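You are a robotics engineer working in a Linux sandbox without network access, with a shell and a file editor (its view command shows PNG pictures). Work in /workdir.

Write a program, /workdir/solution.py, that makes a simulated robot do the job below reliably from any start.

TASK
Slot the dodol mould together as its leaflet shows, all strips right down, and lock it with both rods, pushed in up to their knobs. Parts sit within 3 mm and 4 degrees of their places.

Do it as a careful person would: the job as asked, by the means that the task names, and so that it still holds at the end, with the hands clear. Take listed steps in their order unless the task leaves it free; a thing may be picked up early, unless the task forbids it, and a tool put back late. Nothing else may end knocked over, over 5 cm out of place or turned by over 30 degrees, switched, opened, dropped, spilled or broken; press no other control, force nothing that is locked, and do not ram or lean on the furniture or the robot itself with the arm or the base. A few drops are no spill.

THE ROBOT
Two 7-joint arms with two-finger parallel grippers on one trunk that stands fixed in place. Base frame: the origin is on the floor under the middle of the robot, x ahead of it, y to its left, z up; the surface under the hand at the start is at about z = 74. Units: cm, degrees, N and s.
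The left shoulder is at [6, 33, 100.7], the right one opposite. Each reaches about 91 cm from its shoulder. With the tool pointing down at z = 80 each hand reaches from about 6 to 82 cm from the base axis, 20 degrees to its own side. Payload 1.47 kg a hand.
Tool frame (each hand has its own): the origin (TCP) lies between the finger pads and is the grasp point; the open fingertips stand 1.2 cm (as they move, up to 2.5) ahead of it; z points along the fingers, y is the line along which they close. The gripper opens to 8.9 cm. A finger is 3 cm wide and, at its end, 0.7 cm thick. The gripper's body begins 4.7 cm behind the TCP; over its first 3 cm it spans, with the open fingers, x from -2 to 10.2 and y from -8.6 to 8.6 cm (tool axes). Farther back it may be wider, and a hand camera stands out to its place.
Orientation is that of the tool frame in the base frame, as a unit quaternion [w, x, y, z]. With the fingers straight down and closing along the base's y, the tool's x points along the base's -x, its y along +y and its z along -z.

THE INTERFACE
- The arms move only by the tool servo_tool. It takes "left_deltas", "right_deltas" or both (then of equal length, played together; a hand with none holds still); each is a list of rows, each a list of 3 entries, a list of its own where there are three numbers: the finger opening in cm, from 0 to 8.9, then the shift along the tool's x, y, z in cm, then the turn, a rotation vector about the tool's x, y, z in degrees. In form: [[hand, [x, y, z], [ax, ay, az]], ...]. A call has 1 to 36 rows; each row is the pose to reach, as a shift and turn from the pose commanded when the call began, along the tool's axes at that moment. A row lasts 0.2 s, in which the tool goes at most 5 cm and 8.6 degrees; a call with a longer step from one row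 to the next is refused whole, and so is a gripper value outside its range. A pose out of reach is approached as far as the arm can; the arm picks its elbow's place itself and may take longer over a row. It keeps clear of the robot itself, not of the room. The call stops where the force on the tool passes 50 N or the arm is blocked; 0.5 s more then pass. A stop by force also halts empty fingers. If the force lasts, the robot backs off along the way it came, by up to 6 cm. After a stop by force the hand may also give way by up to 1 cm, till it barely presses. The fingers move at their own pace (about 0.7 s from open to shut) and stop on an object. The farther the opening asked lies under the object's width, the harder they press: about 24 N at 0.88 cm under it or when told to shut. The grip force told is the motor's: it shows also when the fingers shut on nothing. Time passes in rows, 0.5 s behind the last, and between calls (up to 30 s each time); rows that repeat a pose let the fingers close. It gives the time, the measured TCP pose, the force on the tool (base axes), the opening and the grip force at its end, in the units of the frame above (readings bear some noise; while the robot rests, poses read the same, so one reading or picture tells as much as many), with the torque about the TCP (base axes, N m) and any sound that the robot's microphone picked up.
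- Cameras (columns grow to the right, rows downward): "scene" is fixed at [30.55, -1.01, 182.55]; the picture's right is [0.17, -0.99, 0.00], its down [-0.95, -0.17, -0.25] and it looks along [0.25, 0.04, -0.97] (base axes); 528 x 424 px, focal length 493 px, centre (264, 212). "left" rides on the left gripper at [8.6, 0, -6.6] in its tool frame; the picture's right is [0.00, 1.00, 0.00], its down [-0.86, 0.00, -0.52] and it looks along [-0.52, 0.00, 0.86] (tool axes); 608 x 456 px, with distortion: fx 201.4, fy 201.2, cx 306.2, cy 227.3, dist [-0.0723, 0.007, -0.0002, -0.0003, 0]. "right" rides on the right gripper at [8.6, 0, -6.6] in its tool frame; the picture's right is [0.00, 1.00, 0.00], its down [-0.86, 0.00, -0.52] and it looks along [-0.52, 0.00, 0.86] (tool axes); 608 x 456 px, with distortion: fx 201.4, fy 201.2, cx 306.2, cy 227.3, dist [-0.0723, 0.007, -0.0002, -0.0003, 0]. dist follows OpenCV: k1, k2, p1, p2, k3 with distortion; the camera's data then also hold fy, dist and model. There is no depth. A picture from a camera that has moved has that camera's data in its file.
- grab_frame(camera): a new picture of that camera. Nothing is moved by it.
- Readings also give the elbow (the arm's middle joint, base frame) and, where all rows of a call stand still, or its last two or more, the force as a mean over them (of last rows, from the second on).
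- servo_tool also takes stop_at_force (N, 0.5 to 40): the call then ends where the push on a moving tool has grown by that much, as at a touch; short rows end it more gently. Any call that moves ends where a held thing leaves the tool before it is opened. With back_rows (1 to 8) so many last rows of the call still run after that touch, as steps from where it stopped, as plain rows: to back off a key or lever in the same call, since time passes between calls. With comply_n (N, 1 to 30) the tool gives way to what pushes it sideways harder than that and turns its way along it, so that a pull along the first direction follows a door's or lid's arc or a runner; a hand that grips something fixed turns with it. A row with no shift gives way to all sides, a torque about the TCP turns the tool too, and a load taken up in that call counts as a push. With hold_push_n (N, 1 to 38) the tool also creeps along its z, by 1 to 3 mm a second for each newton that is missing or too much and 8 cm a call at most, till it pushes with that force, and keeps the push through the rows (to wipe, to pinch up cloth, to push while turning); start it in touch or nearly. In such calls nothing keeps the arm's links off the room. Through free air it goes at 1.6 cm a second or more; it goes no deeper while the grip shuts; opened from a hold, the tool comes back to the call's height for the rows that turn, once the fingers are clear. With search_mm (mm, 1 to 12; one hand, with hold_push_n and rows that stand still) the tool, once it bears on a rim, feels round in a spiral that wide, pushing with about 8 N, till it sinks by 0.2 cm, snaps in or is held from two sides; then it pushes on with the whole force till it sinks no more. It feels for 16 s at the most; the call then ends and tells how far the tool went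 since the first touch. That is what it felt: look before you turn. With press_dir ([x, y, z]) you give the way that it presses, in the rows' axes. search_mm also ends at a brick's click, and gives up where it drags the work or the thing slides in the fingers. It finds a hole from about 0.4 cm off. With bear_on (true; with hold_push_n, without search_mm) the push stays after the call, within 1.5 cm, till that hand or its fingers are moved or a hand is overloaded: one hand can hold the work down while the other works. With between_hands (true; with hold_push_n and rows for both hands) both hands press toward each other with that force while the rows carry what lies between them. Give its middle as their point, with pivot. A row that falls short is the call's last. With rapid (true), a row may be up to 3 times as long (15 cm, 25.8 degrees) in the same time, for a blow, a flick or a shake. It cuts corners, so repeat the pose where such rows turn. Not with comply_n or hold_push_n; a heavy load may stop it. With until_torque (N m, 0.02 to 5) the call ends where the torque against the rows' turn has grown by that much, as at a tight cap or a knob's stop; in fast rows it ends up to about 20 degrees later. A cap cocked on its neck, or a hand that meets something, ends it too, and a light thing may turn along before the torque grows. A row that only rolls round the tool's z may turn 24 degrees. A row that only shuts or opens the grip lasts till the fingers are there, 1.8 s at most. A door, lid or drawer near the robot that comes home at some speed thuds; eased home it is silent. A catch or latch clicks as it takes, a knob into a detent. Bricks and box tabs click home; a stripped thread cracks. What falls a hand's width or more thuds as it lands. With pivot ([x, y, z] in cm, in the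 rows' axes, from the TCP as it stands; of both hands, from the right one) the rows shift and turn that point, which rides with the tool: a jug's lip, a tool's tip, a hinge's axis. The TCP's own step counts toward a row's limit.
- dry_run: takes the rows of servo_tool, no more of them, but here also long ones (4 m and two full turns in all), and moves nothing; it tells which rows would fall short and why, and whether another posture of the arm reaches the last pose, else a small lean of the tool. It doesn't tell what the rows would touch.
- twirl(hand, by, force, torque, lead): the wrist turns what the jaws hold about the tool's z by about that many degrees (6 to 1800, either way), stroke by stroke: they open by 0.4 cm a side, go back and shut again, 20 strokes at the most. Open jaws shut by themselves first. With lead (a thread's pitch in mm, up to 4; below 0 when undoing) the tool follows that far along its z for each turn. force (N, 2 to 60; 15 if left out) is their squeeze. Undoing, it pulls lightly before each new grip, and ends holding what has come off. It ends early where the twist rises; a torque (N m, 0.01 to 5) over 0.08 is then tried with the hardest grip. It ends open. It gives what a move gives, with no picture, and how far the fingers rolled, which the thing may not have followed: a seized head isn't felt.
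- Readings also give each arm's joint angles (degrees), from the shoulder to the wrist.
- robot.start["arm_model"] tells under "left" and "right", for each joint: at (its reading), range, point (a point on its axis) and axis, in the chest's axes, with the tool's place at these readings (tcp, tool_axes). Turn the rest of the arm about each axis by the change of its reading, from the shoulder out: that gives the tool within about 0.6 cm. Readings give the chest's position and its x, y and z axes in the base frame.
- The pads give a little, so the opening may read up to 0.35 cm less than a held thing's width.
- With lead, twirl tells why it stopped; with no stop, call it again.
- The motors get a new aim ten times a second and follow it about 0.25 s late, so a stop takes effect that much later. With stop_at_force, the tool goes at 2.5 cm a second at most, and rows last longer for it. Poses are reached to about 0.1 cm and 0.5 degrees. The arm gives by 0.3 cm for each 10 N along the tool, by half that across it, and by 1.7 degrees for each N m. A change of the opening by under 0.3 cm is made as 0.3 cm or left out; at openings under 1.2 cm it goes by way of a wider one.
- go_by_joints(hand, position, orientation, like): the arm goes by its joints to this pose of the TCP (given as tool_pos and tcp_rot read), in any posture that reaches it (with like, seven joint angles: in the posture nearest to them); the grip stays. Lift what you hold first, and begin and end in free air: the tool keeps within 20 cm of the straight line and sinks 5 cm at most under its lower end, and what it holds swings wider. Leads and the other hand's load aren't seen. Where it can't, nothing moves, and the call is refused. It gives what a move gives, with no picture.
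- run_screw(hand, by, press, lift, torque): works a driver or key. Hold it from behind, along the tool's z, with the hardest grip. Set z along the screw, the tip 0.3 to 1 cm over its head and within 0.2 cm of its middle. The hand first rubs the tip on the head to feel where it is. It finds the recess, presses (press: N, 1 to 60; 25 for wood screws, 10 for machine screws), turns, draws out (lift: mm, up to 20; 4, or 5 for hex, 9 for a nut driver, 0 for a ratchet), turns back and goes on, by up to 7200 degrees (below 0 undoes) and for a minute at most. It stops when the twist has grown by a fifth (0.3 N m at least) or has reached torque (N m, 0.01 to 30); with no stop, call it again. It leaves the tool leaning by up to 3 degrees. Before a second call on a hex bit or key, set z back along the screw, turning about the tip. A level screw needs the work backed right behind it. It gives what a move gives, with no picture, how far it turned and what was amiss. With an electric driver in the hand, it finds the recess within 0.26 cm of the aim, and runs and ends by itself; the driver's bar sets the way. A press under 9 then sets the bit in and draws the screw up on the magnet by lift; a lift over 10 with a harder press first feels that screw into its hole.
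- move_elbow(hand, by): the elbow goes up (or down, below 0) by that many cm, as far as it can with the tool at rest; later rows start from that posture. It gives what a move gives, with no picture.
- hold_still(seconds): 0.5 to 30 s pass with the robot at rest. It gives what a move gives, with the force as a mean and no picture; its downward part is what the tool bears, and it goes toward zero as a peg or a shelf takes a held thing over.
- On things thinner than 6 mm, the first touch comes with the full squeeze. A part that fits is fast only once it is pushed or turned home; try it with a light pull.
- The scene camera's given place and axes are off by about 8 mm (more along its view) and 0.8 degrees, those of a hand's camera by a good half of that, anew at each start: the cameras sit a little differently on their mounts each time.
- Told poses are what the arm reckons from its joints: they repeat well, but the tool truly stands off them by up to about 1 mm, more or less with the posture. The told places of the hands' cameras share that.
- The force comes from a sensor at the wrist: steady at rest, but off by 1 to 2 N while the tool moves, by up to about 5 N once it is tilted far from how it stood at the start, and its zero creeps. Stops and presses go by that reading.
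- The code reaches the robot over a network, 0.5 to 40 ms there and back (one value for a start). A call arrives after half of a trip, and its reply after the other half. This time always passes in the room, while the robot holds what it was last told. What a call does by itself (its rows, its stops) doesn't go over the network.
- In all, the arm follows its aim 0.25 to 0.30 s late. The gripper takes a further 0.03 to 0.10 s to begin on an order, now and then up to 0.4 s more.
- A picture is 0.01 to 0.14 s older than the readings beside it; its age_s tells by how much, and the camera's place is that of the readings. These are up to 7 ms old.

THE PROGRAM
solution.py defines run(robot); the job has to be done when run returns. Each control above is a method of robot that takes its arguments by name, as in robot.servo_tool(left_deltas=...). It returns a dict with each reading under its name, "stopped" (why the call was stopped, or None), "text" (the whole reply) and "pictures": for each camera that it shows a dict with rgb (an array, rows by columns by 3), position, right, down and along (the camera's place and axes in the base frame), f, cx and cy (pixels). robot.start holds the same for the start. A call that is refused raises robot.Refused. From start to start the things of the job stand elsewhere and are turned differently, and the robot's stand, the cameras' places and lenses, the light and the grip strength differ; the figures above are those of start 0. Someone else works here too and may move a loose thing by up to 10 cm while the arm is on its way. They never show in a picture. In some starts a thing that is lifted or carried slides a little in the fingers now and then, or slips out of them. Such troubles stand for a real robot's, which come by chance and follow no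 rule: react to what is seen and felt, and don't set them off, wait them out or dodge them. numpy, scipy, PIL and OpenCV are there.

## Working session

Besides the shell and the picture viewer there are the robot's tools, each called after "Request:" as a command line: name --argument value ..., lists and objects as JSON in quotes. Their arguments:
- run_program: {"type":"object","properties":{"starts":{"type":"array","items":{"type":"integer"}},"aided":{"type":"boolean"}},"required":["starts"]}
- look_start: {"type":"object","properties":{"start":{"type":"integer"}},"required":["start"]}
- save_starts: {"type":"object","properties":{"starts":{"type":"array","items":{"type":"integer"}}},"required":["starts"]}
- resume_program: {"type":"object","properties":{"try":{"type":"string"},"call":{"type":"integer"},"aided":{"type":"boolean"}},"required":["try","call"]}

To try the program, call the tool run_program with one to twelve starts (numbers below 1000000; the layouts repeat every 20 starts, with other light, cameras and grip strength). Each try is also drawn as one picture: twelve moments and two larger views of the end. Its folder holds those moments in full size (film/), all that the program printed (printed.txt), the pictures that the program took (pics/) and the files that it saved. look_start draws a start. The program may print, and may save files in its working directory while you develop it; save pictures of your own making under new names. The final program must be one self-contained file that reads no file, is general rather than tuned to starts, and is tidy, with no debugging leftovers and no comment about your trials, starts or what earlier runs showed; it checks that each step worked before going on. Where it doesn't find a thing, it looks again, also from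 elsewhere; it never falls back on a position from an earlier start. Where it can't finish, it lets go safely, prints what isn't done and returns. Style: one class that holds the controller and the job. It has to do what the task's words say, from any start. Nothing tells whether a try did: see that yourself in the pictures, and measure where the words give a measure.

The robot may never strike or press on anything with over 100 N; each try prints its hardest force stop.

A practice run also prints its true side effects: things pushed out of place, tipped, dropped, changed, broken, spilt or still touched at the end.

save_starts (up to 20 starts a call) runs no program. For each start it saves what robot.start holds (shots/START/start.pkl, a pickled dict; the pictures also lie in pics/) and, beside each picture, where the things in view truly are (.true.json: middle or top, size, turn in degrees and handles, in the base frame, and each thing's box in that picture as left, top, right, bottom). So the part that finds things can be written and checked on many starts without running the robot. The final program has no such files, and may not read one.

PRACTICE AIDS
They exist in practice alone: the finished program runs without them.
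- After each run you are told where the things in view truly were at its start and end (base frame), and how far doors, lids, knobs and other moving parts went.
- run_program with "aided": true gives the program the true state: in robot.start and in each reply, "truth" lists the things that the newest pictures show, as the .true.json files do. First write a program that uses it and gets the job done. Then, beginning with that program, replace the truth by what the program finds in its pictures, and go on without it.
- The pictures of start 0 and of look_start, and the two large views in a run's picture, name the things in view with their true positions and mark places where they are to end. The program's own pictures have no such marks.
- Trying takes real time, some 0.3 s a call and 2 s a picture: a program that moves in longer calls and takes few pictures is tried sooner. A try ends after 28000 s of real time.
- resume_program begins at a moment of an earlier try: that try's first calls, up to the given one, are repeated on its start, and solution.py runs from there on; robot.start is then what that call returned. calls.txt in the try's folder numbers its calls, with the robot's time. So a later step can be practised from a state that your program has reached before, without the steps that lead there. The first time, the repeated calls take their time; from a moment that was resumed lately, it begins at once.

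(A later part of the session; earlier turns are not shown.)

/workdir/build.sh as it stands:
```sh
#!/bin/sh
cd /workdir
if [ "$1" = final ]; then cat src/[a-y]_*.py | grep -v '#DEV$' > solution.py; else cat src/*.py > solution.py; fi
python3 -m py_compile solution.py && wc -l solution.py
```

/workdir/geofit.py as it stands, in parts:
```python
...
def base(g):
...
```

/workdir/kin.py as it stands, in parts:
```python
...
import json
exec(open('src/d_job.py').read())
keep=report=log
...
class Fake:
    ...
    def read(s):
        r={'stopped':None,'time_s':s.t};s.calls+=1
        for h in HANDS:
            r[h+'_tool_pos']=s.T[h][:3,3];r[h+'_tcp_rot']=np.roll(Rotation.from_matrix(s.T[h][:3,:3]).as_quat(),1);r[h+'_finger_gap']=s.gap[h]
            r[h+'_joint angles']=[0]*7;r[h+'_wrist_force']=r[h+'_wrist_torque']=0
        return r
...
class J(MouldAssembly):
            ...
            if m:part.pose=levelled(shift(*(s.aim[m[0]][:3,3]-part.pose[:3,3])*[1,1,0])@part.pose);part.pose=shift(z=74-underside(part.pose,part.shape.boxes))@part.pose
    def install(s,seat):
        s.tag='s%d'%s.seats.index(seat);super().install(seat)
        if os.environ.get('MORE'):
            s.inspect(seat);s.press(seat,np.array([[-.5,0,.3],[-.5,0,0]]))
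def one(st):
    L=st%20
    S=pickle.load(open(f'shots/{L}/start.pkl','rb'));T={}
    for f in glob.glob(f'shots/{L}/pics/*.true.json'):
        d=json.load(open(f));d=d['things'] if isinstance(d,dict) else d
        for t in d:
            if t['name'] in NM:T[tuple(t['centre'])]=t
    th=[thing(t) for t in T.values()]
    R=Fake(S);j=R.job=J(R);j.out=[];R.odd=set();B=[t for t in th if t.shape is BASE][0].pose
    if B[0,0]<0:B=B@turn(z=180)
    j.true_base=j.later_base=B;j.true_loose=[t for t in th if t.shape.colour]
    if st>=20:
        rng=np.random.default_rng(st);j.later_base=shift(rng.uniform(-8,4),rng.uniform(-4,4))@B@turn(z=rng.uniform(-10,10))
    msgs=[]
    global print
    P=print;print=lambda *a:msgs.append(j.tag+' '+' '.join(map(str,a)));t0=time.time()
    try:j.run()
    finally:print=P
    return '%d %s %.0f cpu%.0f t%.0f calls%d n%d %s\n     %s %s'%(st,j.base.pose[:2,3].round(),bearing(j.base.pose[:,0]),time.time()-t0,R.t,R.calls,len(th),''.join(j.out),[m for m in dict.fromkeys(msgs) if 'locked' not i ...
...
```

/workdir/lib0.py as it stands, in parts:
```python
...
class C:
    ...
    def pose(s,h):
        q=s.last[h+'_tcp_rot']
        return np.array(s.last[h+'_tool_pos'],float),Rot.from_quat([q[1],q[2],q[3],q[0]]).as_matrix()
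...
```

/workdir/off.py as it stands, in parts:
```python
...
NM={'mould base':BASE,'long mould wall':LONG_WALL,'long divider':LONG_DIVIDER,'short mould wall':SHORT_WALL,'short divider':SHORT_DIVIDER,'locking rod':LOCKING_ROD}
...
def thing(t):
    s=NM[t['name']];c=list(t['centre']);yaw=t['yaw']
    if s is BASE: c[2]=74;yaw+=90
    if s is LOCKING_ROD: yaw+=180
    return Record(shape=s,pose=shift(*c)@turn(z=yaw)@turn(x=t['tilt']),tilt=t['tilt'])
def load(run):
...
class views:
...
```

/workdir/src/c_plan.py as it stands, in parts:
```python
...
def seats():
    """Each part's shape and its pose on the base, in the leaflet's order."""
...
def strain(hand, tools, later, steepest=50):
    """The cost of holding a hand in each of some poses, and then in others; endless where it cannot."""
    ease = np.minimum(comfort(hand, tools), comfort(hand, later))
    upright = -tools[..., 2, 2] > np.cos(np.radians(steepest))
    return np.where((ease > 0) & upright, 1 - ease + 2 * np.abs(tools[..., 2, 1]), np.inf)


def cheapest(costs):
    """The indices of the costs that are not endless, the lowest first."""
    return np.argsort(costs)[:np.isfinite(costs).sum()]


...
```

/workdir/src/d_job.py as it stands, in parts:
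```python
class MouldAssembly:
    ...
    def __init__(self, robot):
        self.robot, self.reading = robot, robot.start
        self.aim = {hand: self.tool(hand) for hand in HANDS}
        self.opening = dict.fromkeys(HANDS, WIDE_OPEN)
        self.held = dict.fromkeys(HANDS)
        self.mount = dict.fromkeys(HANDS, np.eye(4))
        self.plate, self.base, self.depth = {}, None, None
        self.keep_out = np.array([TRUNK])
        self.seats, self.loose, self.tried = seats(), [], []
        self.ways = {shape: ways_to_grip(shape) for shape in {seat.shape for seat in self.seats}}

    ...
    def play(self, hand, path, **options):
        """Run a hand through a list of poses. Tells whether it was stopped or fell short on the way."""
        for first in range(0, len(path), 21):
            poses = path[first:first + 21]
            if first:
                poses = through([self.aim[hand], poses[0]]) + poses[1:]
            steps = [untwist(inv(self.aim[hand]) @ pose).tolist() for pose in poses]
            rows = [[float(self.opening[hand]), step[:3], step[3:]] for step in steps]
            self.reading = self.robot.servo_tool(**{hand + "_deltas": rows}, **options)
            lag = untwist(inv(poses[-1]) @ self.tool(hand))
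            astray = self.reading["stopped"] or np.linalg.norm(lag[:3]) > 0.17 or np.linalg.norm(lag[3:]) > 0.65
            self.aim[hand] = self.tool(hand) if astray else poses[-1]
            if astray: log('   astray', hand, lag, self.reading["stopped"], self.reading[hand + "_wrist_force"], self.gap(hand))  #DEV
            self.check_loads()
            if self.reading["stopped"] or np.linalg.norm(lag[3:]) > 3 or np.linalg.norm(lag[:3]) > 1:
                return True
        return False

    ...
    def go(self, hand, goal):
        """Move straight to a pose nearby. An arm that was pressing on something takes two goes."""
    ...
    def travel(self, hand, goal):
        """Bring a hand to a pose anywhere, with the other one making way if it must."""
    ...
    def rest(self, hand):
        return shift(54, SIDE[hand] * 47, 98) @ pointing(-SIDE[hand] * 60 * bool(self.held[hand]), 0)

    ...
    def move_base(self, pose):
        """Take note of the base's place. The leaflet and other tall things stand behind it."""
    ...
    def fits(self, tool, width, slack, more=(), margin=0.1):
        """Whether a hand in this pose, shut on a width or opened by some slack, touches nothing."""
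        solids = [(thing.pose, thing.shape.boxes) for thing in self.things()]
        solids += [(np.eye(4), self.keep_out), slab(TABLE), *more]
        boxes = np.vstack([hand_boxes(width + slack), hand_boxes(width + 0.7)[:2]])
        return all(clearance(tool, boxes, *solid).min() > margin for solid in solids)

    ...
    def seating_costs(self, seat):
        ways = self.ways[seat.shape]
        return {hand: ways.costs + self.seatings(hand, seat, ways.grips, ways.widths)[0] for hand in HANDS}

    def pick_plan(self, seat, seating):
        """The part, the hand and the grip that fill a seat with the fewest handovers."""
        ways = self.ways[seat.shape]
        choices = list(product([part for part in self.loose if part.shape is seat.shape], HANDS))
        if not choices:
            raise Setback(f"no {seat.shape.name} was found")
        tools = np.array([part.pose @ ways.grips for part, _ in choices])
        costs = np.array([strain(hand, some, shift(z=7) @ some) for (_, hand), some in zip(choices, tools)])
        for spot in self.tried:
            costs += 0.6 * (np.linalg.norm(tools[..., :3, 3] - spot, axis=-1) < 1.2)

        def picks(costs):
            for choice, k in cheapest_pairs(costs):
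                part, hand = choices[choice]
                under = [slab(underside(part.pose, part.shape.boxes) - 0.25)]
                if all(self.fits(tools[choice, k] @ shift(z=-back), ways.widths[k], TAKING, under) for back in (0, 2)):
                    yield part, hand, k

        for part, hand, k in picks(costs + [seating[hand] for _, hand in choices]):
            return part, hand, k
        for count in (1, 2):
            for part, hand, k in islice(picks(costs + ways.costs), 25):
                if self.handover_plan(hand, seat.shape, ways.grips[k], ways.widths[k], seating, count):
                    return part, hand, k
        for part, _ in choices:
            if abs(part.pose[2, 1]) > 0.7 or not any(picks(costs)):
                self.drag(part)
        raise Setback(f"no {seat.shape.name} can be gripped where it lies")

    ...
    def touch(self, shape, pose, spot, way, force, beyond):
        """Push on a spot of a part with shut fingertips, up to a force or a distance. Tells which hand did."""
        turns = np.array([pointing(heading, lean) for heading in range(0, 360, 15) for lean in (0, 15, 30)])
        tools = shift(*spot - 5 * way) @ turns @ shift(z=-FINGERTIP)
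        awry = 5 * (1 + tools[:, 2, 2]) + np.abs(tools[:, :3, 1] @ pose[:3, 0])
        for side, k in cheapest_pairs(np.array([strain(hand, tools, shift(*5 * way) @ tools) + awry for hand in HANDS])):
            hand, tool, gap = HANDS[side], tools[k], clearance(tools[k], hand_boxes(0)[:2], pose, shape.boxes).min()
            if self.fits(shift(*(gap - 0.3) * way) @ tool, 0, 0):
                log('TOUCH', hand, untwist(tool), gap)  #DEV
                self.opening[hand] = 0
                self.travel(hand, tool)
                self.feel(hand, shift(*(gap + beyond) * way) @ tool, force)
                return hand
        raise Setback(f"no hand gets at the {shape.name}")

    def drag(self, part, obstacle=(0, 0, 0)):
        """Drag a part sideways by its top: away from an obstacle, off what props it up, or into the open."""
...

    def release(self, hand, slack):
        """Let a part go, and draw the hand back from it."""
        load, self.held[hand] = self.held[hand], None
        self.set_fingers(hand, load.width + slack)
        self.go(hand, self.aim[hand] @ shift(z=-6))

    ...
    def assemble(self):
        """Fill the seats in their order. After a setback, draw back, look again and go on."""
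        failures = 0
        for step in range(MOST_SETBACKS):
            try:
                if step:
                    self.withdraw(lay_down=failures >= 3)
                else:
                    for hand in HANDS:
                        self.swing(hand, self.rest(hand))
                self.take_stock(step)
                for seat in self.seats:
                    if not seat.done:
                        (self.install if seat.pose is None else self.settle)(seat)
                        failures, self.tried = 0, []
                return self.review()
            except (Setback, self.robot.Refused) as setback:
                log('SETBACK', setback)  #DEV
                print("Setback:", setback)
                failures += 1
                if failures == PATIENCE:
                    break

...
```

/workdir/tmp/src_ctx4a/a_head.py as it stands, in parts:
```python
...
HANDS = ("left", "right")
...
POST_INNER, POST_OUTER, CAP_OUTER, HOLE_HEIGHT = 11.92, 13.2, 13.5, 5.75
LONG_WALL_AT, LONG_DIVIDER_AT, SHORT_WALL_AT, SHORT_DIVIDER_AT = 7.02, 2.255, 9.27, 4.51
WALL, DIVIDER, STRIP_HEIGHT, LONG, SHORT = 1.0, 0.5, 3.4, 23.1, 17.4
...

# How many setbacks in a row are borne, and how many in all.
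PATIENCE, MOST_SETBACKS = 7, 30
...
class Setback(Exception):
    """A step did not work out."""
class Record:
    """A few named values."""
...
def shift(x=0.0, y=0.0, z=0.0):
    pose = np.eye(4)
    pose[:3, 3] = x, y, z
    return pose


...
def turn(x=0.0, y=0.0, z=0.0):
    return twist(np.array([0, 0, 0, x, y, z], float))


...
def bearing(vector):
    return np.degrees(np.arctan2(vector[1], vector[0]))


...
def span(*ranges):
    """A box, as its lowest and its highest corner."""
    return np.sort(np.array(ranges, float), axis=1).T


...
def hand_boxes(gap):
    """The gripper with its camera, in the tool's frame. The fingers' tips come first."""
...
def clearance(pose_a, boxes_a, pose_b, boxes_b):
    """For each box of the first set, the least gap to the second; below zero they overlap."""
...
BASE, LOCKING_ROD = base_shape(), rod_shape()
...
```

```bash
cd /workdir && nproc && time python3 kin.py $(seq 0 19) 2>&1 | cut -c1-260
```

```text
2
0 [55.  8.] -6 cpu12 t616 calls259 n12  L(0,0) L(2,0)>R(-5,0)[30,60] L(0,0) L(0,0) L(0,0) R(0,0) L(0,0) R(0,0) R(0,0) L(4,0)>R(-14,12)[0,12] L(4,0)>R(-14,12)[0,12]
     [] []
1 [67.  2.] 2 cpu11 t592 calls244 n12  L(3,15) L(0,0) L(0,0) L(0,0) R(0,15) R(0,0) R(0,15) R(-0,12) R(0,0) L(4,0)>R(-14,12)[0,12] L(4,0)>R(-14,12)[0,12]
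     [] []
2 [59.  3.] -3 cpu11 t577 calls247 n12  L(0,0) L(0,0) L(0,0) L(0,0) R(0,0) R(0,0) R(0,0) R(0,0) R(0,0) L(4,0)>R(-14,12)[0,12] L(4,0)>R(-14,12)[0,12]
     [] []
3 [57. -7.] -6 cpu12 t556 calls236 n12  L(0,15) L(0,0) L(0,15) L(0,0) R(0,0) R(-0,0) R(0,0) R(0,0) R(0,0) L(4,0)>R(-14,12)[0,12] L(4,0)>R(-14,12)[0,12]
     [] []
4 [65. -1.] 1 cpu11 t617 calls255 n12  L(3,15) L(0,0) L(0,0) L(0,0) R(-5,0) R(2,0)>L(-5,0)[60,30] R(0,0) R(0,0) R(0,0) L(4,0)>R(-14,12)[0,12] L(4,0)>R(-14,12)[0,12]
     [] []
5 [60. 13.] 6 cpu10 t605 calls250 n12  L(0,0) L(0,0) L(0,0) L(0,0) L(0,0) R(0,0) L(0,0) L(-0,15) R(0,0) L(4,0)>R(-14,12)[0,12] L(4,0)>R(-14,12)[0,12]
     [] []
6 [62.  3.] 0 cpu11 t581 calls243 n12  L(0,15) L(0,0) L(0,0) L(0,0) R(-5,0) R(0,0) R(0,0) R(0,0) R(0,0) L(4,0)>R(-14,12)[0,12] L(4,0)>R(-14,12)[0,12]
     [] []
7 [52.  8.] 4 cpu12 t560 calls241 n12  L(0,0) L(0,0) L(0,0) L(0,0) R(0,0) R(0,0) R(0,0) R(0,0) R(0,0) L(4,0)>R(-14,12)[0,12] L(0,0)>R(-15,36)[0,36]
     [] []
8 [68. -2.] 4 cpu10 t607 calls256 n12  L(0,0)>R(7,0)[60,30]>L(-0,36)[45,55] L(0,0) L(-0,12) L(0,0) R(-5,0) R(0,0) R(-0,12) R(-0,12) R(-0,12) L(4,0)>R(-14,12)[0,12] L(0,0)>R(-15,36)[0,36]
     [] []
9 [58.  8.] -4 cpu11 t588 calls249 n12  L(0,0) L(-0,0) L(0,0) L(0,0) L(-0,15) R(0,0) R(0,0) R(0,0) R(0,0) L(4,0)>R(-14,12)[0,12] L(4,0)>R(-14,12)[0,12]
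     [] []
10 [67.  3.] 4 cpu11 t617 calls253 n12  L(3,15) L(-9,0)>R(0,15)[30,61] L(0,0) L(0,0) R(0,15) R(0,0) R(0,15) R(-0,12) R(0,0) L(4,0)>R(-14,12)[0,12] L(4,0)>R(-14,12)[0,12]
     [] []
11 [49.  9.] 4 cpu14 t591 calls251 n12  L(0,0) L(0,15) L(0,0) L(0,15) L(0,0) L(0,0)>R(5,15)[30,61] L(0,0) R(0,0) R(0,0) L(4,0)>R(-14,12)[0,12] L(4,0)>R(-14,12)[0,12]
     [] []
12 [56. 13.] 8 cpu11 t590 calls245 n12  L(0,0) L(0,0) L(0,0) L(0,0) L(0,0) R(0,0) L(0,0) R(0,0) R(0,0) L(4,0)>R(-14,12)[0,12] L(4,0)>R(-14,12)[0,12]
     [] []
13 [70. -2.] 6 cpu11 t703 calls288 n12  L(0,0)>R(7,0)[60,30]>L(-5,36)[45,55] L(0,0) L(-3,12) L(0,15) R(-5,0) DRAG R(0,0)>L(-5,15)[60,33] R(-0,12) R(-0,12) R(-0,12) L(4,0)>R(-14,12)[0,12] L(4,0)>R(-14,12)[0,12]
     ['s5 Setback: a short wall had to be drawn into the open'] ['s4 R65', 's5 R65']
14 [65.  7.] 4 cpu10 t568 calls238 n12  L(0,0) L(0,0) L(0,0) L(0,0) R(0,15) R(0,0) R(-0,12) R(-0,12) R(0,0) L(4,0)>R(-14,12)[0,12] L(4,0)>R(-14,12)[0,12]
     [] []
15 [57. -2.] -7 cpu12 t562 calls240 n12  L(0,15) L(0,0) L(0,0) L(0,0) R(0,0) R(0,0) R(0,0) R(0,0) R(0,0) L(4,0)>R(-14,12)[0,12] L(4,0)>R(-14,12)[0,12]
     [] []
16 [59.  3.] 3 cpu11 t565 calls244 n12  L(0,0) L(0,0) L(0,0) L(0,0) R(0,0) R(0,0) R(0,0) R(0,0) R(0,0) L(4,0)>R(-14,12)[0,12] L(4,0)>R(-14,12)[0,12]
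     [] []
17 [69.  8.] 5 cpu10 t621 calls259 n12  L(-3,12) L(0,0) L(0,0) L(0,0) R(0,0)>L(7,0)[60,30]>R(-5,15)[30,61] R(-5,0) L(-5,12) R(-0,12) R(-0,12) L(4,0)>R(-14,12)[0,12] L(2,0)>R(-15,24)[0,24]
     [] []
18 [59.  8.] 2 cpu11 t593 calls250 n12  L(0,0) L(-0,0) L(0,0) L(0,0) R(-0,15) R(0,0) L(0,0) R(0,0) R(0,0) L(4,0)>R(-14,12)[0,12] L(4,0)>R(-14,12)[0,12]
     [] []
19 [60. 13.] 3 cpu10 t604 calls251 n12  L(0,0) L(0,0) L(0,0) L(0,0) L(-0,15) R(-0,0) L(0,0) L(-0,15) R(0,0) L(4,0)>R(-14,12)[0,12] L(4,0)>R(-14,12)[0,12]
     [] []
real	1m55.572s
user	3m38.828s
sys	0m2.237s
```

```bash
cd /workdir; time python3 kin.py $(seq 20 79) 2>&1 | paste - - | grep -v "\[\] \[\]" | cut -c1-420
```

```text
/workdir/kin.py:52: RuntimeWarning: invalid value encountered in arccos	  if slack==PASSING: s.out.append('[%.0f,%.0f]'%tuple(np.degrees(np.arccos(-s.aim[h][2,2])) for h in (OTHER[hand],hand)))
33 [68. -1.] 14 cpu11 t685 calls277 n12  L(3,15) L(0,0) L(0,15) L(0,0) R(-5,0) DRAG R(0,0)>L(-5,15)[60,33] R(-0,12) R(-0,12) R(-0,12) L(4,0)>R(-14,12)[0,12] L(4,0)>R(-14,12)[0,12]	     ['s5 Setback: a short wall had to be drawn into the open'] []
/workdir/kin.py:52: RuntimeWarning: invalid value encountered in arccos	  if slack==PASSING: s.out.append('[%.0f,%.0f]'%tuple(np.degrees(np.arccos(-s.aim[h][2,2])) for h in (OTHER[hand],hand)))
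37 [69.  9.] -4 cpu4 t301 calls95 n12 	     ['s0 Setback: no long wall can be gripped where it lies', 's0 Not in place: long wall, long wall, long divider, long divider, short wall, short wall, short divider, short divider, short divider, rod, rod'] []
41 [70.  4.] -5 cpu6 t301 calls96 n12 	     ['s0 Setback: no long wall can be gripped where it lies', 's0 Not in place: long wall, long wall, long divider, long divider, short wall, short wall, short divider, short divider, short divider, rod, rod'] []
44 [59. -3.] -1 cpu10 t486 calls175 n12  L(0,0) L(0,0) L(0,0) L(0,0) R(0,0) DRAG DRAG DRAG DRAG DRAG DRAG DRAG	     ['s5 Setback: no hand gets at the short wall', 's5 Not in place: short wall, short divider, short divider, short divider, rod, rod'] []
53 [63. -0.] 3 cpu12 t673 calls273 n12  L(0,15) L(0,0) L(0,0) L(0,0) R(0,0) DRAG R(0,0)>L(-5,15)[60,33] R(0,0) R(0,0) R(0,0) L(4,0)>R(-14,12)[0,12] L(2,0)>R(-15,24)[0,24]	     ['s5 Setback: a short wall had to be drawn into the open'] []
73 [68. -4.] 1 cpu11 t690 calls278 n12  L(0,15)>R(-10,15)[15,15] L(0,0) L(0,15) L(0,0) R(-5,0) DRAG R(0,0)>L(-5,15)[60,33] R(-0,12) R(-0,12) R(0,0) L(4,0)>R(-14,12)[0,12] L(4,0)>R(-14,12)[0,12]	     ['s5 Setback: a short wall had to be drawn into the open'] []
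77 [70.  9.] -0 cpu10 t469 calls175 n12  L(0,0)>R(7,0)[60,30]>L(-5,36)[45,55] L(0,0) L(0,0) L(0,0)	     ['s4 Setback: no short wall can be gripped where it lies', 's4 Not in place: short wall, short wall, short divider, short divider, short divider, rod, rod'] []
real	5m24.109s
user	10m29.361s
sys	0m5.820s
```

```bash
cd /workdir && cat > t22.py <<'E'
import pickle,glob,numpy as np,os,sys
for f in sorted(glob.glob('runs/%s*/views.pkl'%sys.argv[1])):
    L=pickle.load(open(f,'rb'));seq=[]
    for v in L:
        for t in v['truth'] or []:
            if t['name']=='mould base':
                p=(*t['centre'][:2],t['yaw'])
                if not seq or np.abs(np.subtract(p,seq[-1][1])).max()>1.1: seq.append((v['time'],p))
    print(f[5:-10],seq)
E
python3 t22.py 01
```

```text
013_start16 [(15.7, (59.1, 3.4, -87.0)), (23.4, (52.5, 1.8, -87.0))]
014_start16 [(19.1, (59.1, 3.4, -87.0))]
015_start16 [(19.5, (59.1, 3.4, -87.0))]
015_start5 [(15.8, (60.4, 13.4, -84.0))]
016_start5 [(576.0, (60.4, 13.4, -84.0))]
017_start20 [(9.6, (55.4, 7.8, -96.0))]
017_start24 [(9.4, (65.2, -1.4, -89.0))]
017_start28 [(10.3, (68.5, -1.9, -86.0))]
017_start31 [(9.6, (49.2, 8.8, -86.0)), (48.1, (40.8, 8.8, -90.0))]
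018_start20 [(9.6, (55.4, 7.8, -96.0))]
018_start21 [(9.7, (66.9, 2.2, -88.0))]
018_start30 [(9.3, (67.2, 3.2, -86.0))]
018_start31 [(9.5, (49.2, 8.8, -86.0))]
018_start33 [(9.9, (70.4, -2.0, -84.0))]
018_start37 [(10.5, (68.7, 8.1, -85.0))]
```

```bash
cd /workdir && cat > t23.py <<'E'
from kin import *
for L,x,y,yaw in [(17,69,9,-4),(1,70,4,-5),(17,70,9,0),(13,70,-2,6),(13,73,-2,6),(13,76,-2,0),(8,72,0,0)]:
    S=pickle.load(open(f'shots/{L}/start.pkl','rb'));R=Fake(S);j=R.job=J(R);j.base=Record(shape=BASE,pose=None);j.move_base(shift(x,y,74)@turn(z=yaw))
    print(L,x,y,yaw,end=': ')
    for seat in j.seats:
        c=j.seating_costs(seat);print([int(np.isfinite(c[h]).sum()) for h in HANDS],end=' ');seat.pose=j.base.pose@seat.seat
    print()
E
python3 t23.py
```

```text
17 69 9 -4: [0, 4] [236, 236] [240, 66] [240, 156] [20, 0] [18, 24] [46, 10] [40, 22] [40, 40] [0, 24] [0, 24] 
1 70 4 -5: [0, 10] [236, 236] [168, 96] [240, 212] [16, 0] [12, 24] [36, 14] [36, 40] [34, 50] [0, 24] [0, 24] 
17 70 9 0: [18, 0] [236, 236] [240, 26] [240, 132] [20, 0] [14, 14] [40, 8] [44, 20] [46, 40] [0, 24] [0, 24] 
13 70 -2 6: [22, 0] [236, 236] [122, 122] [230, 240] [24, 12] [2, 14] [56, 28] [40, 30] [22, 36] [0, 18] [0, 24] 
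13 73 -2 6: [0, 0] [236, 236] [48, 0] [156, 212] [20, 4] [0, 10] [40, 22] [28, 24] [14, 24] [0, 12] [0, 24] 
13 76 -2 0: [0, 0] [202, 236] [0, 0] [60, 92] [8, 2] [0, 8] [16, 14] [14, 14] [4, 24] [0, 18] [0, 24] 
8 72 0 0: [0, 0] [236, 236] [60, 60] [216, 216] [14, 4] [4, 14] [34, 22] [34, 34] [22, 34] [0, 24] [0, 24] 
```

```bash
cd /workdir && python3 - <<'E'
p='src/d_job.py';s=open(p).read()
s=s.replace('''        for part, _ in choices:
            if abs(part.pose[2, 1]) > 0.7 or not any(picks(costs)):
                self.drag(part)
''','''        far = self.base.pose[0, 3] > FAR_OFF
        for part, _ in choices:
            if (abs(part.pose[2, 1]) > 0.7 or not any(picks(costs))) and not (far and self.failures > 1):
                self.drag(part)
        if far:
            self.draw_base()
''')
s=s.replace('''    def release(self, hand, slack):''','''    def draw_base(self):
        """Draw the base nearer, by whichever of its front posts stands farther off."""
        pose = max((self.base.pose @ shift(-LONG_WALL_AT, y, HOLE_HEIGHT) for y in (-12.6, 12.7)), key=lambda post: post[0, 3])
        post = Record(name="base", boxes=np.array([span((-1.09, 1.09), (-0.7, 0.7), (-1, 1))]))
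        hand = self.touch(post, pose, pose[:3, 3], -pose[:3, 0], 20, 3)
        self.go(hand, shift(*pose[:3, 0]) @ self.aim[hand])
        raise Setback("the base had to be drawn within reach")

    def release(self, hand, slack):''')
s=s.replace("        self.seats, self.loose, self.tried = seats(), [], []\n","        self.seats, self.loose, self.tried, self.failures = seats(), [], [], 0\n")
s=s.replace("        failures = 0\n        for step","        for step").replace("lay_down=failures >= 3","lay_down=self.failures >= 3").replace("failures, self.tried = 0, []","self.failures, self.tried = 0, []").replace("                failures += 1\n                if failures == PATIENCE","                self.failures += 1\n                if self.failures == PATIENCE")
open(p,'w').write(s)
p='src/a_head.py';s=open(p).read()
s=s.replace("# How many setbacks in a row","# How far ahead the base may stand before its far seats get hard to reach.\nFAR_OFF = 65\n\n# How many setbacks in a row")
open(p,'w').write(s)
p='kin.py';s=open(p).read()
s=s.replace("    def install(s,seat):",'''    def draw_base(s):
        s.out.append(' DRAW');B=s.base.pose;e=1 if B[0,1]>0 else -1
        try:super().draw_base()
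        finally:
            if any(s.opening[h]==0 for h in HANDS): s.move_base(B@shift(0,-e*7.7)@turn(z=e*np.degrees(2.8/20.2))@shift(0,e*7.7));s.opening=dict.fromkeys(HANDS,8.9)
    def install(s,seat):''')
s=s.replace("rng.uniform(-8,4)","rng.uniform(-8,4) if st<100 else rng.uniform(3,8)")
s=s.replace("np.arccos(-s.aim[h][2,2])","np.arccos(min(1,-s.aim[h][2,2]))")
s=s.replace("    msgs=[]\n","    j.out.append('gap%.1f'%min(clearance(j.later_base,BASE.boxes,t.pose,t.shape.boxes).min() for t in j.true_loose))\n    msgs=[]\n")
open(p,'w').write(s)
E
./build.sh; time python3 kin.py 37 41 44 77 101 104 108 110 113 114 117 121 128 130 133 137 2>&1 | paste - - | cut -c1-480
```

```text
1667 solution.py
37 [66.  9.] 4 cpu13 t700 calls284 n12 gap2.6 DRAW L(-0,12) L(0,0) L(0,0) L(0,0) DRAW DRAW R(-5,12) R(0,0) R(-5,12) R(-0,12) R(-0,12) L(4,0)>R(-14,12)[0,12] L(0,0)>R(-15,36)[0,36]	     ['s0 Setback: the base had to be drawn within reach', 's4 Setback: the base had to be drawn within reach'] []
41 [69.  4.] 2 cpu11 t656 calls265 n12 gap2.3 DRAW L(-5,24) L(0,0) L(0,15) L(0,0) R(5,15) R(0,0) R(0,15) R(0,15) R(-0,12) L(4,0)>R(-14,12)[0,12] L(4,0)>R(-14,12)[0,12]	     ['s0 Setback: the base had to be drawn within reach'] []
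44 [59. -3.] -1 cpu10 t486 calls175 n12 gap-0.6 L(0,0) L(0,0) L(0,0) L(0,0) R(0,0) DRAG DRAG DRAG DRAG DRAG DRAG DRAG	     ['s5 Setback: no hand gets at the short wall', 's5 Not in place: short wall, short divider, short divider, short divider, rod, rod'] []
77 [69.  8.] 8 cpu12 t698 calls290 n12 gap3.6 L(0,0)>R(7,0)[60,30]>L(-5,36)[45,55] L(0,0) L(0,0) L(0,0) DRAW R(0,0)>L(7,0)[60,30]>R(-5,15)[30,61] R(-5,0) L(-5,12) R(-0,12) R(-0,12) L(4,0)>R(-14,12)[0,12] L(2,0)>R(-15,24)[0,24]	     ['s4 Setback: the base had to be drawn within reach'] []
101 [75.  1.] 8 cpu4 t297 calls96 n12 gap3.0 DRAW DRAW DRAW DRAW DRAW DRAW DRAW	     ['s0 Setback: no hand gets at the base', 's0 Not in place: long wall, long wall, long divider, long divider, short wall, short wall, short divider, short divider, short divider, rod, rod'] []
104 [69.  0.] 3 cpu12 t767 calls303 n12 gap1.8 DRAW DRAW DRAW L(-7,24) L(0,0) L(0,15) L(0,0) R(0,15) R(-0,0)>L(-5,15)[60,33] R(-0,12) R(-0,12) R(-0,12) L(4,0)>R(-14,12)[0,12] L(4,0)>R(-14,12)[0,12]	     ['s0 Setback: the base had to be drawn within reach'] []
108 [70. -1.] 4 cpu13 t868 calls340 n12 gap3.5 DRAW DRAW DRAW DRAW DRAW L(0,0)>R(7,0)[60,30]>L(-5,36)[45,55] L(0,0) L(-3,12) L(0,0) R(0,15) R(0,0) R(-0,12) R(-0,12) R(-0,12) L(4,0)>R(-14,12)[0,12] L(4,0)>R(-14,12)[0,12]	     ['s0 Setback: the base had to be drawn within reach'] []
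110 [75.  3.] 8 cpu5 t318 calls102 n12 gap5.5 DRAG DRAG DRAW DRAW DRAW DRAW DRAW	     ['s0 Setback: a long wall had to be drawn into the open', 's0 Setback: no hand gets at the base', 's0 Not in place: long wall, long wall, long divider, long divider, short wall, short wall, short divider, short divider, short divider, rod, rod'] []
113 [69. -5.] -1 cpu25 t946 calls366 n12 gap5.0 DRAW DRAW DRAW L(0,0)>R(7,0)[60,30]>L(-5,36)[45,55] L(0,0) L(-7,12) L(0,15) R(-5,0) DRAG DRAG DRAW R(0,0)>L(-5,15)[60,33] R(-0,12) R(-0,12) R(0,0) L(4,0)>R(-14,12)[0,12] L(4,0)>R(-14,12)[0,12]	     ['s0 Setback: the base had to be drawn within reach', 's5 Setback: a short wall had to be drawn into the open', 's5 Setback: the base had to be drawn within reach'] []
114 [69.  4.] 3 cpu12 t681 calls273 n12 gap3.2 DRAW DRAW L(-3,24) L(0,0) L(0,15) L(0,0) L(-5,12) R(0,0) L(-0,12) R(-0,12) R(-0,12) L(4,0)>R(-14,12)[0,12] L(4,0)>R(-14,12)[0,12]	     ['s0 Setback: the base had to be drawn within reach'] []
117 [76.  5.] 7 cpu4 t298 calls95 n12 gap3.2 DRAW DRAW DRAW DRAW DRAW DRAW DRAW	     ['s0 Setback: no hand gets at the base', 's0 Not in place: long wall, long wall, long divider, long divider, short wall, short wall, short divider, short divider, short divider, rod, rod'] []
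121 [73.  1.] 8 cpu10 t643 calls266 n12 gap2.4 L(0,0)>R(7,0)[60,30]>L(-8,36)[45,55] L(0,0) L(-7,12) L(0,15) R(5,15) R(-5,0) L(-5,12) R(-0,12) R(-0,12) L(4,0)>R(-14,12)[0,12] L(4,0)>R(-14,12)[0,12]	     [] []
128 [69. -2.] -5 cpu15 t846 calls331 n12 gap5.6 DRAW DRAW DRAW DRAW DRAW L(-7,0)>R(10,15)[0,15] L(0,0) L(-0,24) L(0,0) R(0,15) R(0,0) R(-0,12) R(-0,12) R(-0,12) L(4,0)>R(-14,12)[0,12] L(4,0)>R(-14,12)[0,12]	     ['s0 Setback: the base had to be drawn within reach'] []
130 [71. -0.] -8 cpu14 t802 calls318 n12 gap3.3 DRAG DRAG DRAW L(0,0)>R(-5,36)[45,55] L(0,0) L(0,15)>R(-10,15)[15,15] L(-2,0) R(5,15) R(0,0) R(0,15) R(0,15) R(-0,12) L(4,0)>R(-14,12)[0,12] L(4,0)>R(-14,12)[0,12]	     ['s0 Setback: a long wall had to be drawn into the open', 's0 Setback: the base had to be drawn within reach'] []
133 [77. -2.] -5 cpu5 t302 calls98 n12 gap5.2 DRAW DRAW DRAW DRAW DRAW DRAW DRAW	     ['s0 Setback: the base had to be drawn within reach', 's0 Setback: no hand gets at the base', 's0 Not in place: long wall, long wall, long divider, long divider, short wall, short wall, short divider, short divider, short divider, rod, rod'] []
137 [70.  6.] 4 cpu15 t920 calls356 n12 gap4.7 DRAW DRAW DRAW DRAW DRAW DRAW L(-3,24) L(0,0) L(0,0) L(-0,12) R(0,0)>L(7,0)[60,30]>R(-5,15)[30,61] R(0,0) L(-5,12) R(-0,12) R(-0,12) L(4,0)>R(-14,12)[0,12] L(4,0)>R(-14,12)[0,12]	     ['s0 Setback: the base had to be drawn within reach'] []
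real	1m37.083s
user	2m58.050s
sys	0m1.275s
```

```bash
cd /workdir && python3 - <<'E'
p='src/d_job.py';s=open(p).read()
a=s.index('    def draw_base(self):');b=s.index('    def release(self, hand, slack):')
s=s[:a]+'''    def draw_base(self):
        """Draw the base nearer by its front posts, one after the other."""
        post = Record(name="base", boxes=np.array([span((-1.09, 1.09), (-0.7, 0.7), (-1, 1))]))
        for y, stroke in ((12.7, 3), (-12.6, 2.6)):
            pose = self.base.pose @ shift(-LONG_WALL_AT, y, HOLE_HEIGHT)
            hand = self.touch(post, pose, pose[:3, 3], -pose[:3, 0], 20, stroke)
            self.go(hand, shift(*pose[:3, 0]) @ self.aim[hand])
            self.travel(hand, self.rest(hand))
        raise Setback("the base had to be drawn within reach")

'''+s[b:]
s=s.replace("for heading in range(0, 360, 15) for lean in (0, 15, 30)])\n        tools = shift(*spot","for heading in range(0, 360, 15) for lean in (0, 15, 30, 40)])\n        tools = shift(*spot")
open(p,'w').write(s)
p='kin.py';s=open(p).read()
a=s.index("        s.out.append(' DRAW')");b=s.index("    def install(s,seat):")
s=s[:a]+'''        s.out.append(' DRAW');B=s.base.pose
        try:super().draw_base()
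        except Setback as e:
            if 'drawn' in str(e): s.move_base(B@shift(-2.2))
            raise
'''+s[b:]
open(p,'w').write(s)
E
./build.sh; time python3 kin.py 37 41 77 101 104 108 110 113 117 128 133 137 2>&1 | paste - - | cut -c1-80,200-480
```

```text
1669 solution.py
37 [65. 10.] -4 cpu12 t524 calls186 n12 gap2.6 DRAW L(-0,12) L(0,0) L(0,0) L(0,0's4 Setback: no short wall can be gripped where it lies', 's4 Not in place: short wall, short wall, short divider, short divider, short divider, rod, rod'] []
41 [68.  5.] -5 cpu11 t679 calls276 n12 gap2.3 DRAW L(0,15)>R(-10,15)[15,15] L(0: the base had to be drawn within reach'] []
77 [66.  9.] -0 cpu12 t708 calls292 n12 gap3.6 L(0,0)>R(7,0)[60,30]>L(-5,36)[45,,36]	     ['s4 Setback: the base had to be drawn within reach'] []
101 [75.  1.] 8 cpu5 t376 calls127 n12 gap3.0 DRAW DRAW DRAW DRAW DRAW DRAW DRAWt wall, short wall, short divider, short divider, short divider, rod, rod'] []
104 [68.  0.] -5 cpu13 t765 calls308 n12 gap1.8 DRAW DRAW L(0,15)>R(-10,15)[15,10,12]	     ['s0 Setback: the base had to be drawn within reach'] []
108 [69. -0.] -4 cpu12 t788 calls315 n12 gap3.5 DRAW DRAW DRAW L(-7,0)>R(10,15)[   ['s0 Setback: the base had to be drawn within reach'] []
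110 [75.  3.] 8 cpu5 t379 calls126 n12 gap5.5 DRAG DRAG DRAW DRAW DRAW DRAW DRAWe: long wall, long wall, long divider, long divider, short wall, short wall, short divider, short divider, short divider, rod, rod'] []
113 [69. -5.] -1 cpu12 t805 calls319 n12 gap5.0 DRAW DRAW L(0,15)>R(-10,15)[15,1(-14,12)[0,12]	     ['s0 Setback: the base had to be drawn within reach', 's5 Setback: a short wall had to be drawn into the open'] []
117 [76.  5.] 7 cpu5 t372 calls124 n12 gap3.2 DRAW DRAW DRAW DRAW DRAW DRAW DRAWt wall, short wall, short divider, short divider, short divider, rod, rod'] []
128 [68. -2.] 3 cpu13 t796 calls320 n12 gap5.6 DRAW DRAW DRAW L(0,0)>R(7,0)[60,32)[0,12]	     ['s0 Setback: the base had to be drawn within reach'] []
133 [69. -2.] 3 cpu14 t962 calls375 n12 gap5.2 DRAW DRAW DRAW DRAW L(0,0)>R(7,0)-14,12)[0,12] L(4,0)>R(-14,12)[0,12]	     ['s0 Setback: the base had to be drawn within reach', 's5 Setback: a short wall had to be drawn into the open'] []
137 [69.  6.] 4 cpu12 t759 calls310 n12 gap4.7 DRAW DRAW L(0,0)>R(7,0)[60,30]>L(4,12)[0,12]	     ['s0 Setback: the base had to be drawn within reach', 's4 Setback: the base had to be drawn within reach'] []
real	1m5.237s
user	2m4.457s
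sys	0m1.046s
```

```bash
cd /workdir && cat > t24.py <<'E'
from kin import *
L,x,y,yaw=17,65,10,-4
S=pickle.load(open(f'shots/{L}/start.pkl','rb'));R=Fake(S);j=R.job=J(R);j.base=Record(shape=BASE,pose=None);j.move_base(shift(68.7,8,74));j.move_base(shift(x,y,74)@turn(z=yaw))
T={}
for f in glob.glob(f'shots/{L}/pics/*.true.json'):
    d=json.load(open(f));d=d['things'] if isinstance(d,dict) else d
    for t in d:
        if t['name'] in NM:T[tuple(t['centre'])]=t
th=[thing(t) for t in T.values()]
j.loose=[t for t in th if t.shape.colour and t.shape.length!=LONG]
for t in j.loose:print(t.shape.name,t.pose[:3,3],bearing(t.pose[:,0]))
for s in j.seats[:4]:s.pose=j.base.pose@s.seat
seat=j.seats[4];c=j.seating_costs(seat);w=j.ways[seat.shape]
for h in HANDS:print(h,sorted({(round(w.grips[k][0,3],1),round(np.degrees(np.arcsin(w.grips[k][0,2])))) for k in cheapest(c[h])}))
for part in j.loose:
  if part.shape is seat.shape:
    for h in HANDS:
        t=part.pose@w.grips;cc=strain(h,t,shift(z=7)@t)
        print(part.pose[:3,3],h,sorted({(round(w.grips[k][0,3],1),round(np.degrees(np.arcsin(w.grips[k][0,2])))) for k in cheapest(cc)}))
E
python3 t24.py | sed 's/np.float64//g' | cut -c1-700
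```

```text
short divider [ 67.6 -13.2  76.9] 1.0
short wall [ 67.7 -17.8  76.9] 1.0
short divider [ 67.7 -22.4  76.9] 1.0
short wall [ 67.8 -27.   76.9] 1.0
short divider [ 67.8 -31.6  76.9] 1.0
rod [69.1 30.6 75.6] 0.0
rod [69.1 26.9 75.6] 0.0
left [((-5.0), 12), ((-4.6), 0), ((-4.3), -12), ((-4.2), -15), ((-0.5), 15), ((-0.4), 12), ((-0.0), 0), ((0.4), -12), ((0.5), -15), ((4.2), 15), ((4.3), 12), ((4.6), 0), ((5.0), -12)]
right []
[ 67.7 -17.8  76.9] left [((-7.7), 36), ((-7.6), 24), ((-7.6), 36), ((-7.5), 24), ((-7.4), 15), ((-7.4), 24), ((-7.4), 36), ((-7.4), 48), ((-7.3), 12), ((-7.3), 15), ((-7.2), 12), ((-7.1), 48), ((-5.4), 36), ((-5.3), 24), ((-5.3), 36), ((-5.2), 24), ((-5.1), 24), ((-5.1), 36), ((-5.1), 48), ((-4.8), 48), ((-3.1), 36), ((-3.0), 24), ((-3.0), 36), ((-2.9), 24), ((-2.8), 24), ((-2.8), 36), ((-2.8), 48), ((-2.5), 48), ((-0.8), 36), ((-0.6), 36), ((-0.5), 36), ((-0.5), 48), ((-0.2), 48), ((1.5), 36), ((1.7), 36), ((1.9), 36), ((1.9), 48), ((2.1), 48), ((4.2), 48)]
[ 67.7 -17.8  76.9] right [((-7.6), 24), ((-7.5), 24), ((-7.4), 24), ((-7.3), 12), ((-7.2), 12), ((-7.0), 0), ((-6.6), -15), ((-6.5), -15), ((-5.3), 24), ((-5.2), 24), ((-5.1), 24), ((-5.0), 12), ((-4.9), 12), ((-4.6), 0), ((-4.3), -15), ((-4.2), -15), ((-3.0), 24), ((-2.9), 24), ((-2.8), 24), ((-2.7), 12), ((-2.6), 12), ((-2.3), 0), ((-2.0), -15), ((-1.9), -15), ((-0.8), 36), ((-0.7), 24), ((-0.6), 24), ((-0.6), 36), ((-0.5), 24), ((-0.5), 36), ((-0.4), 12), ((-0.3), 12), ((0.0), 0), ((0.3), -15), ((0.4), -15), ((0.5), -15), ((1.5), 36), ((1.7), 24), ((1.7), 36), ((1.9), 12), ((1.9), 24), ((1.9), 36), ((2.0), 12), ((2.3), 0), ((3.9), 36), ((4.0), 24), ((4.0), 36), ((4.1), 24), ((4.2), 24), 
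[ 67.8 -27.   76.9] left [((-7.4), 48)]
[ 67.8 -27.   76.9] right [((-7.3), 12), ((-7.2), 12), ((-7.0), 0), ((-6.6), -15), ((-6.5), -15), ((-5.0), 12), ((-4.9), 12), ((-4.6), 0), ((-4.3), -15), ((-4.2), -15), ((-2.7), 12), ((-2.6), 12), ((-2.3), 0), ((-2.0), -15), ((-1.9), -15), ((-0.7), 24), ((-0.6), 24), ((-0.5), 24), ((-0.4), 12), ((-0.3), 12), ((0.0), 0), ((0.3), -15), ((0.4), -15), ((0.5), -15), ((1.7), 24), ((1.9), 12), ((1.9), 24), ((2.0), 12), ((2.3), 0), ((4.0), 24), ((4.1), 24), ((4.2), 24), ((4.3), 12), ((4.4), 12), ((4.6), 0), ((6.3), 24), ((6.4), 24), ((6.5), 24), ((6.6), 12), ((6.7), 12), ((7.0), 0)]
```

```bash
cd /workdir && python3 - <<'E'
p='src/d_job.py';s=open(p).read()
s=s.replace('''        for count in (1, 2):
            for part, hand, k in islice(picks(costs + ways.costs), 25):
''','''        for count, giver in product((1, 2), HANDS):
            own = [[0 if hand == giver else np.inf] for _, hand in choices]
            for part, hand, k in islice(picks(costs + ways.costs + own), 25):
''')
s=s.replace('''            hand, tool, gap = HANDS[side], tools[k], clearance(tools[k], hand_boxes(0)[:2], pose, shape.boxes).min()
            if self.fits(shift(*(gap - 0.3) * way) @ tool, 0, 0):''','''            hand, tool, gap = HANDS[side], tools[k], 0
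            for _ in range(4):
                gap += clearance(shift(*gap * way) @ tool, hand_boxes(0)[:4], pose, shape.boxes).min()
            if self.fits(shift(*(gap - 0.4) * way) @ tool, 0, 0):''')
open(p,'w').write(s)
p='src/a_head.py';s=open(p).read()
s=s.replace("FAR_OFF = 65","FAR_OFF = 60")
open(p,'w').write(s)
E
./build.sh; time python3 kin.py 37 101 110 117 0 4 8 10 11 13 17 77 2>&1 | paste - - | cut -c1-330
```

```text
1672 solution.py
37 [67. 10.] -4 cpu11 t671 calls277 n12 gap2.6 DRAW L(-0,12) L(0,0) L(0,0) L(0,0) L(-0,36)>R(5,15)[55,47]>L(0,0)[47,45] R(0,0) L(-5,12) R(-0,12) R(-0,12) L(4,0)>R(-14,12)[0,12] L(2,0)>R(-15,24)[0,24]	     ['s0 Setback: the base had to be drawn within reach'] []
101 [72.  1.] 8 cpu10 t700 calls288 n12 gap3.0 DRAW L(0,0)>R(7,0)[60,30]>L(-8,36)[45,55] L(0,0) L(-5,12) L(0,15) R(5,15) R(-5,0) L(-5,12) R(-0,12) R(-0,12) L(4,0)>R(-14,12)[0,12] L(4,0)>R(-14,12)[0,12]	     ['s0 Setback: the base had to be drawn within reach'] []
110 [73.  3.] 8 cpu12 t794 calls318 n12 gap5.5 DRAG DRAG DRAW L(0,0)>R(7,0)[60,30]>L(-5,36)[45,55] L(0,0)>R(5,15)[60,33] L(3,15) L(0,15) R(-5,12) R(-5,0) L(-5,12) R(-0,12) R(-0,12) L(4,0)>R(-14,12)[0,12] L(4,0)>R(-14,12)[0,12]	     ['s0 Setback: a long wall had to be drawn into the open', 's0 Setback: the base had to be drawn wi
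117 [72.  5.] 7 cpu10 t716 calls293 n12 gap3.2 DRAW DRAW L(-7,24) L(0,0) L(-0,12) L(0,0) L(-7,36)>R(5,15)[36,15] R(-5,0) L(-5,12) R(-0,12) R(-0,12) L(4,0)>R(-14,12)[0,12] L(4,0)>R(-14,12)[0,12]	     ['s0 Setback: the base had to be drawn within reach'] []
0 [55.  8.] -6 cpu11 t616 calls259 n12 gap4.5 L(0,0) L(2,0)>R(-5,0)[30,60] L(0,0) L(0,0) L(0,0) R(0,0) L(0,0) R(0,0) R(0,0) L(4,0)>R(-14,12)[0,12] L(4,0)>R(-14,12)[0,12]	     [] []
4 [65. -1.] 1 cpu10 t613 calls253 n12 gap0.3 L(3,15) L(0,0) L(0,0) L(0,0) R(-5,0) L(2,0)>R(-5,0)[60,30] R(0,0) R(0,0) R(0,0) L(4,0)>R(-14,12)[0,12] L(4,0)>R(-14,12)[0,12]	     [] []
8 [68. -2.] 4 cpu9 t596 calls249 n12 gap4.8 R(-10,48)>L(0,36)[48,36] L(0,0) L(-0,12) L(0,0) R(-5,0) R(0,0) R(-0,12) R(-0,12) R(-0,12) L(4,0)>R(-14,12)[0,12] L(0,0)>R(-15,36)[0,36]	     [] []
10 [67.  3.] 4 cpu11 t617 calls253 n12 gap5.6 L(3,15) L(-9,0)>R(0,15)[30,61] L(0,0) L(0,0) R(0,15) R(0,0) R(0,15) R(-0,12) R(0,0) L(4,0)>R(-14,12)[0,12] L(4,0)>R(-14,12)[0,12]	     [] []
11 [49.  9.] 4 cpu13 t591 calls251 n12 gap3.9 L(0,0) L(0,15) L(0,0) L(0,15) L(0,0) L(0,0)>R(5,15)[30,61] L(0,0) R(0,0) R(0,0) L(4,0)>R(-14,12)[0,12] L(4,0)>R(-14,12)[0,12]	     [] []
13 [70. -2.] 6 cpu11 t703 calls288 n12 gap4.4 L(0,0)>R(7,0)[60,30]>L(-5,36)[45,55] L(0,0) L(-3,12) L(0,15) R(-5,0) DRAG R(0,0)>L(-5,15)[60,33] R(-0,12) R(-0,12) R(-0,12) L(4,0)>R(-14,12)[0,12] L(4,0)>R(-14,12)[0,12]	     ['s5 Setback: a short wall had to be drawn into the open'] ['s4 R65', 's5 R65']
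17 [69.  8.] 5 cpu9 t597 calls249 n12 gap3.6 L(-3,12) L(0,0) L(0,0) L(0,0) L(-7,36)>R(5,15)[36,15] R(-5,0) L(-5,12) R(-0,12) R(-0,12) L(4,0)>R(-14,12)[0,12] L(2,0)>R(-15,24)[0,24]	     [] []
77 [70.  9.] -0 cpu11 t639 calls273 n12 gap3.6 L(0,0)>R(7,0)[60,30]>L(-5,36)[45,55] L(0,0) L(0,0) L(0,0) L(-0,36)>R(5,15)[55,47]>L(0,0)[33,60] R(-5,0) L(-5,12) R(-5,12) R(-0,12) L(4,0)>R(-14,12)[0,12] L(4,0)>R(-14,12)[0,12]	     [] []
real	1m6.030s
user	2m7.944s
sys	0m1.374s
```

```bash
cd /workdir && python3 - <<'E'
p='src/d_job.py';s=open(p).read()
s=s.replace('''        for count, giver in product((1, 2), HANDS):
            own = [[0 if hand == giver else np.inf] for _, hand in choices]
            for part, hand, k in islice(picks(costs + ways.costs + own), 25):
''','''        for barred, count in product((None, *HANDS), (1, 2)):
            bars = [[np.inf if hand == barred else 0] for _, hand in choices]
            for part, hand, k in islice(picks(costs + ways.costs + bars), 25):
''')
open(p,'w').write(s)
E
./build.sh; time MORE=1 python3 kin.py 37 4 8 17 2>&1 | paste - - | cut -c1-330
```

```text
1672 solution.py
37 [67. 10.] -4 cpu15 t923 calls367 n12 gap2.6 DRAW L(-0,12) L(0,0) L(0,0) L(0,0) L(-0,36)>R(5,15)[55,47]>L(0,0)[47,45] R(0,0) L(-5,12) R(-0,12) R(-0,12) L(4,0)>R(-14,12)[0,12] L(2,0)>R(-15,24)[0,24]	     ['s0 Setback: the base had to be drawn within reach'] []
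4 [65. -1.] 1 cpu14 t849 calls341 n12 gap0.3 L(3,15) L(0,0) L(0,0) L(0,0) R(-5,0) R(2,0)>L(-5,0)[60,30] R(0,0) R(0,0) R(0,0) L(4,0)>R(-14,12)[0,12] L(4,0)>R(-14,12)[0,12]	     [] []
8 [68. -2.] 4 cpu14 t850 calls346 n12 gap4.8 L(0,0)>R(7,0)[60,30]>L(-0,36)[45,55] L(0,0) L(-0,12) L(0,0) R(-5,0) R(0,0) R(-0,12) R(-0,12) R(-0,12) L(4,0)>R(-14,12)[0,12] L(0,0)>R(-15,36)[0,36]	     ['s1 Setback: there is no room for the right arm to move'] []
17 [69.  8.] 5 cpu13 t867 calls347 n12 gap3.6 L(-3,12) L(0,0) L(0,0) L(0,0) R(0,0)>L(7,0)[60,30]>R(-5,15)[30,61] R(-5,0) L(-5,12) R(-0,12) R(-0,12) L(4,0)>R(-14,12)[0,12] L(2,0)>R(-15,24)[0,24]	     [] []
real	0m29.156s
user	0m55.928s
sys	0m0.794s
```

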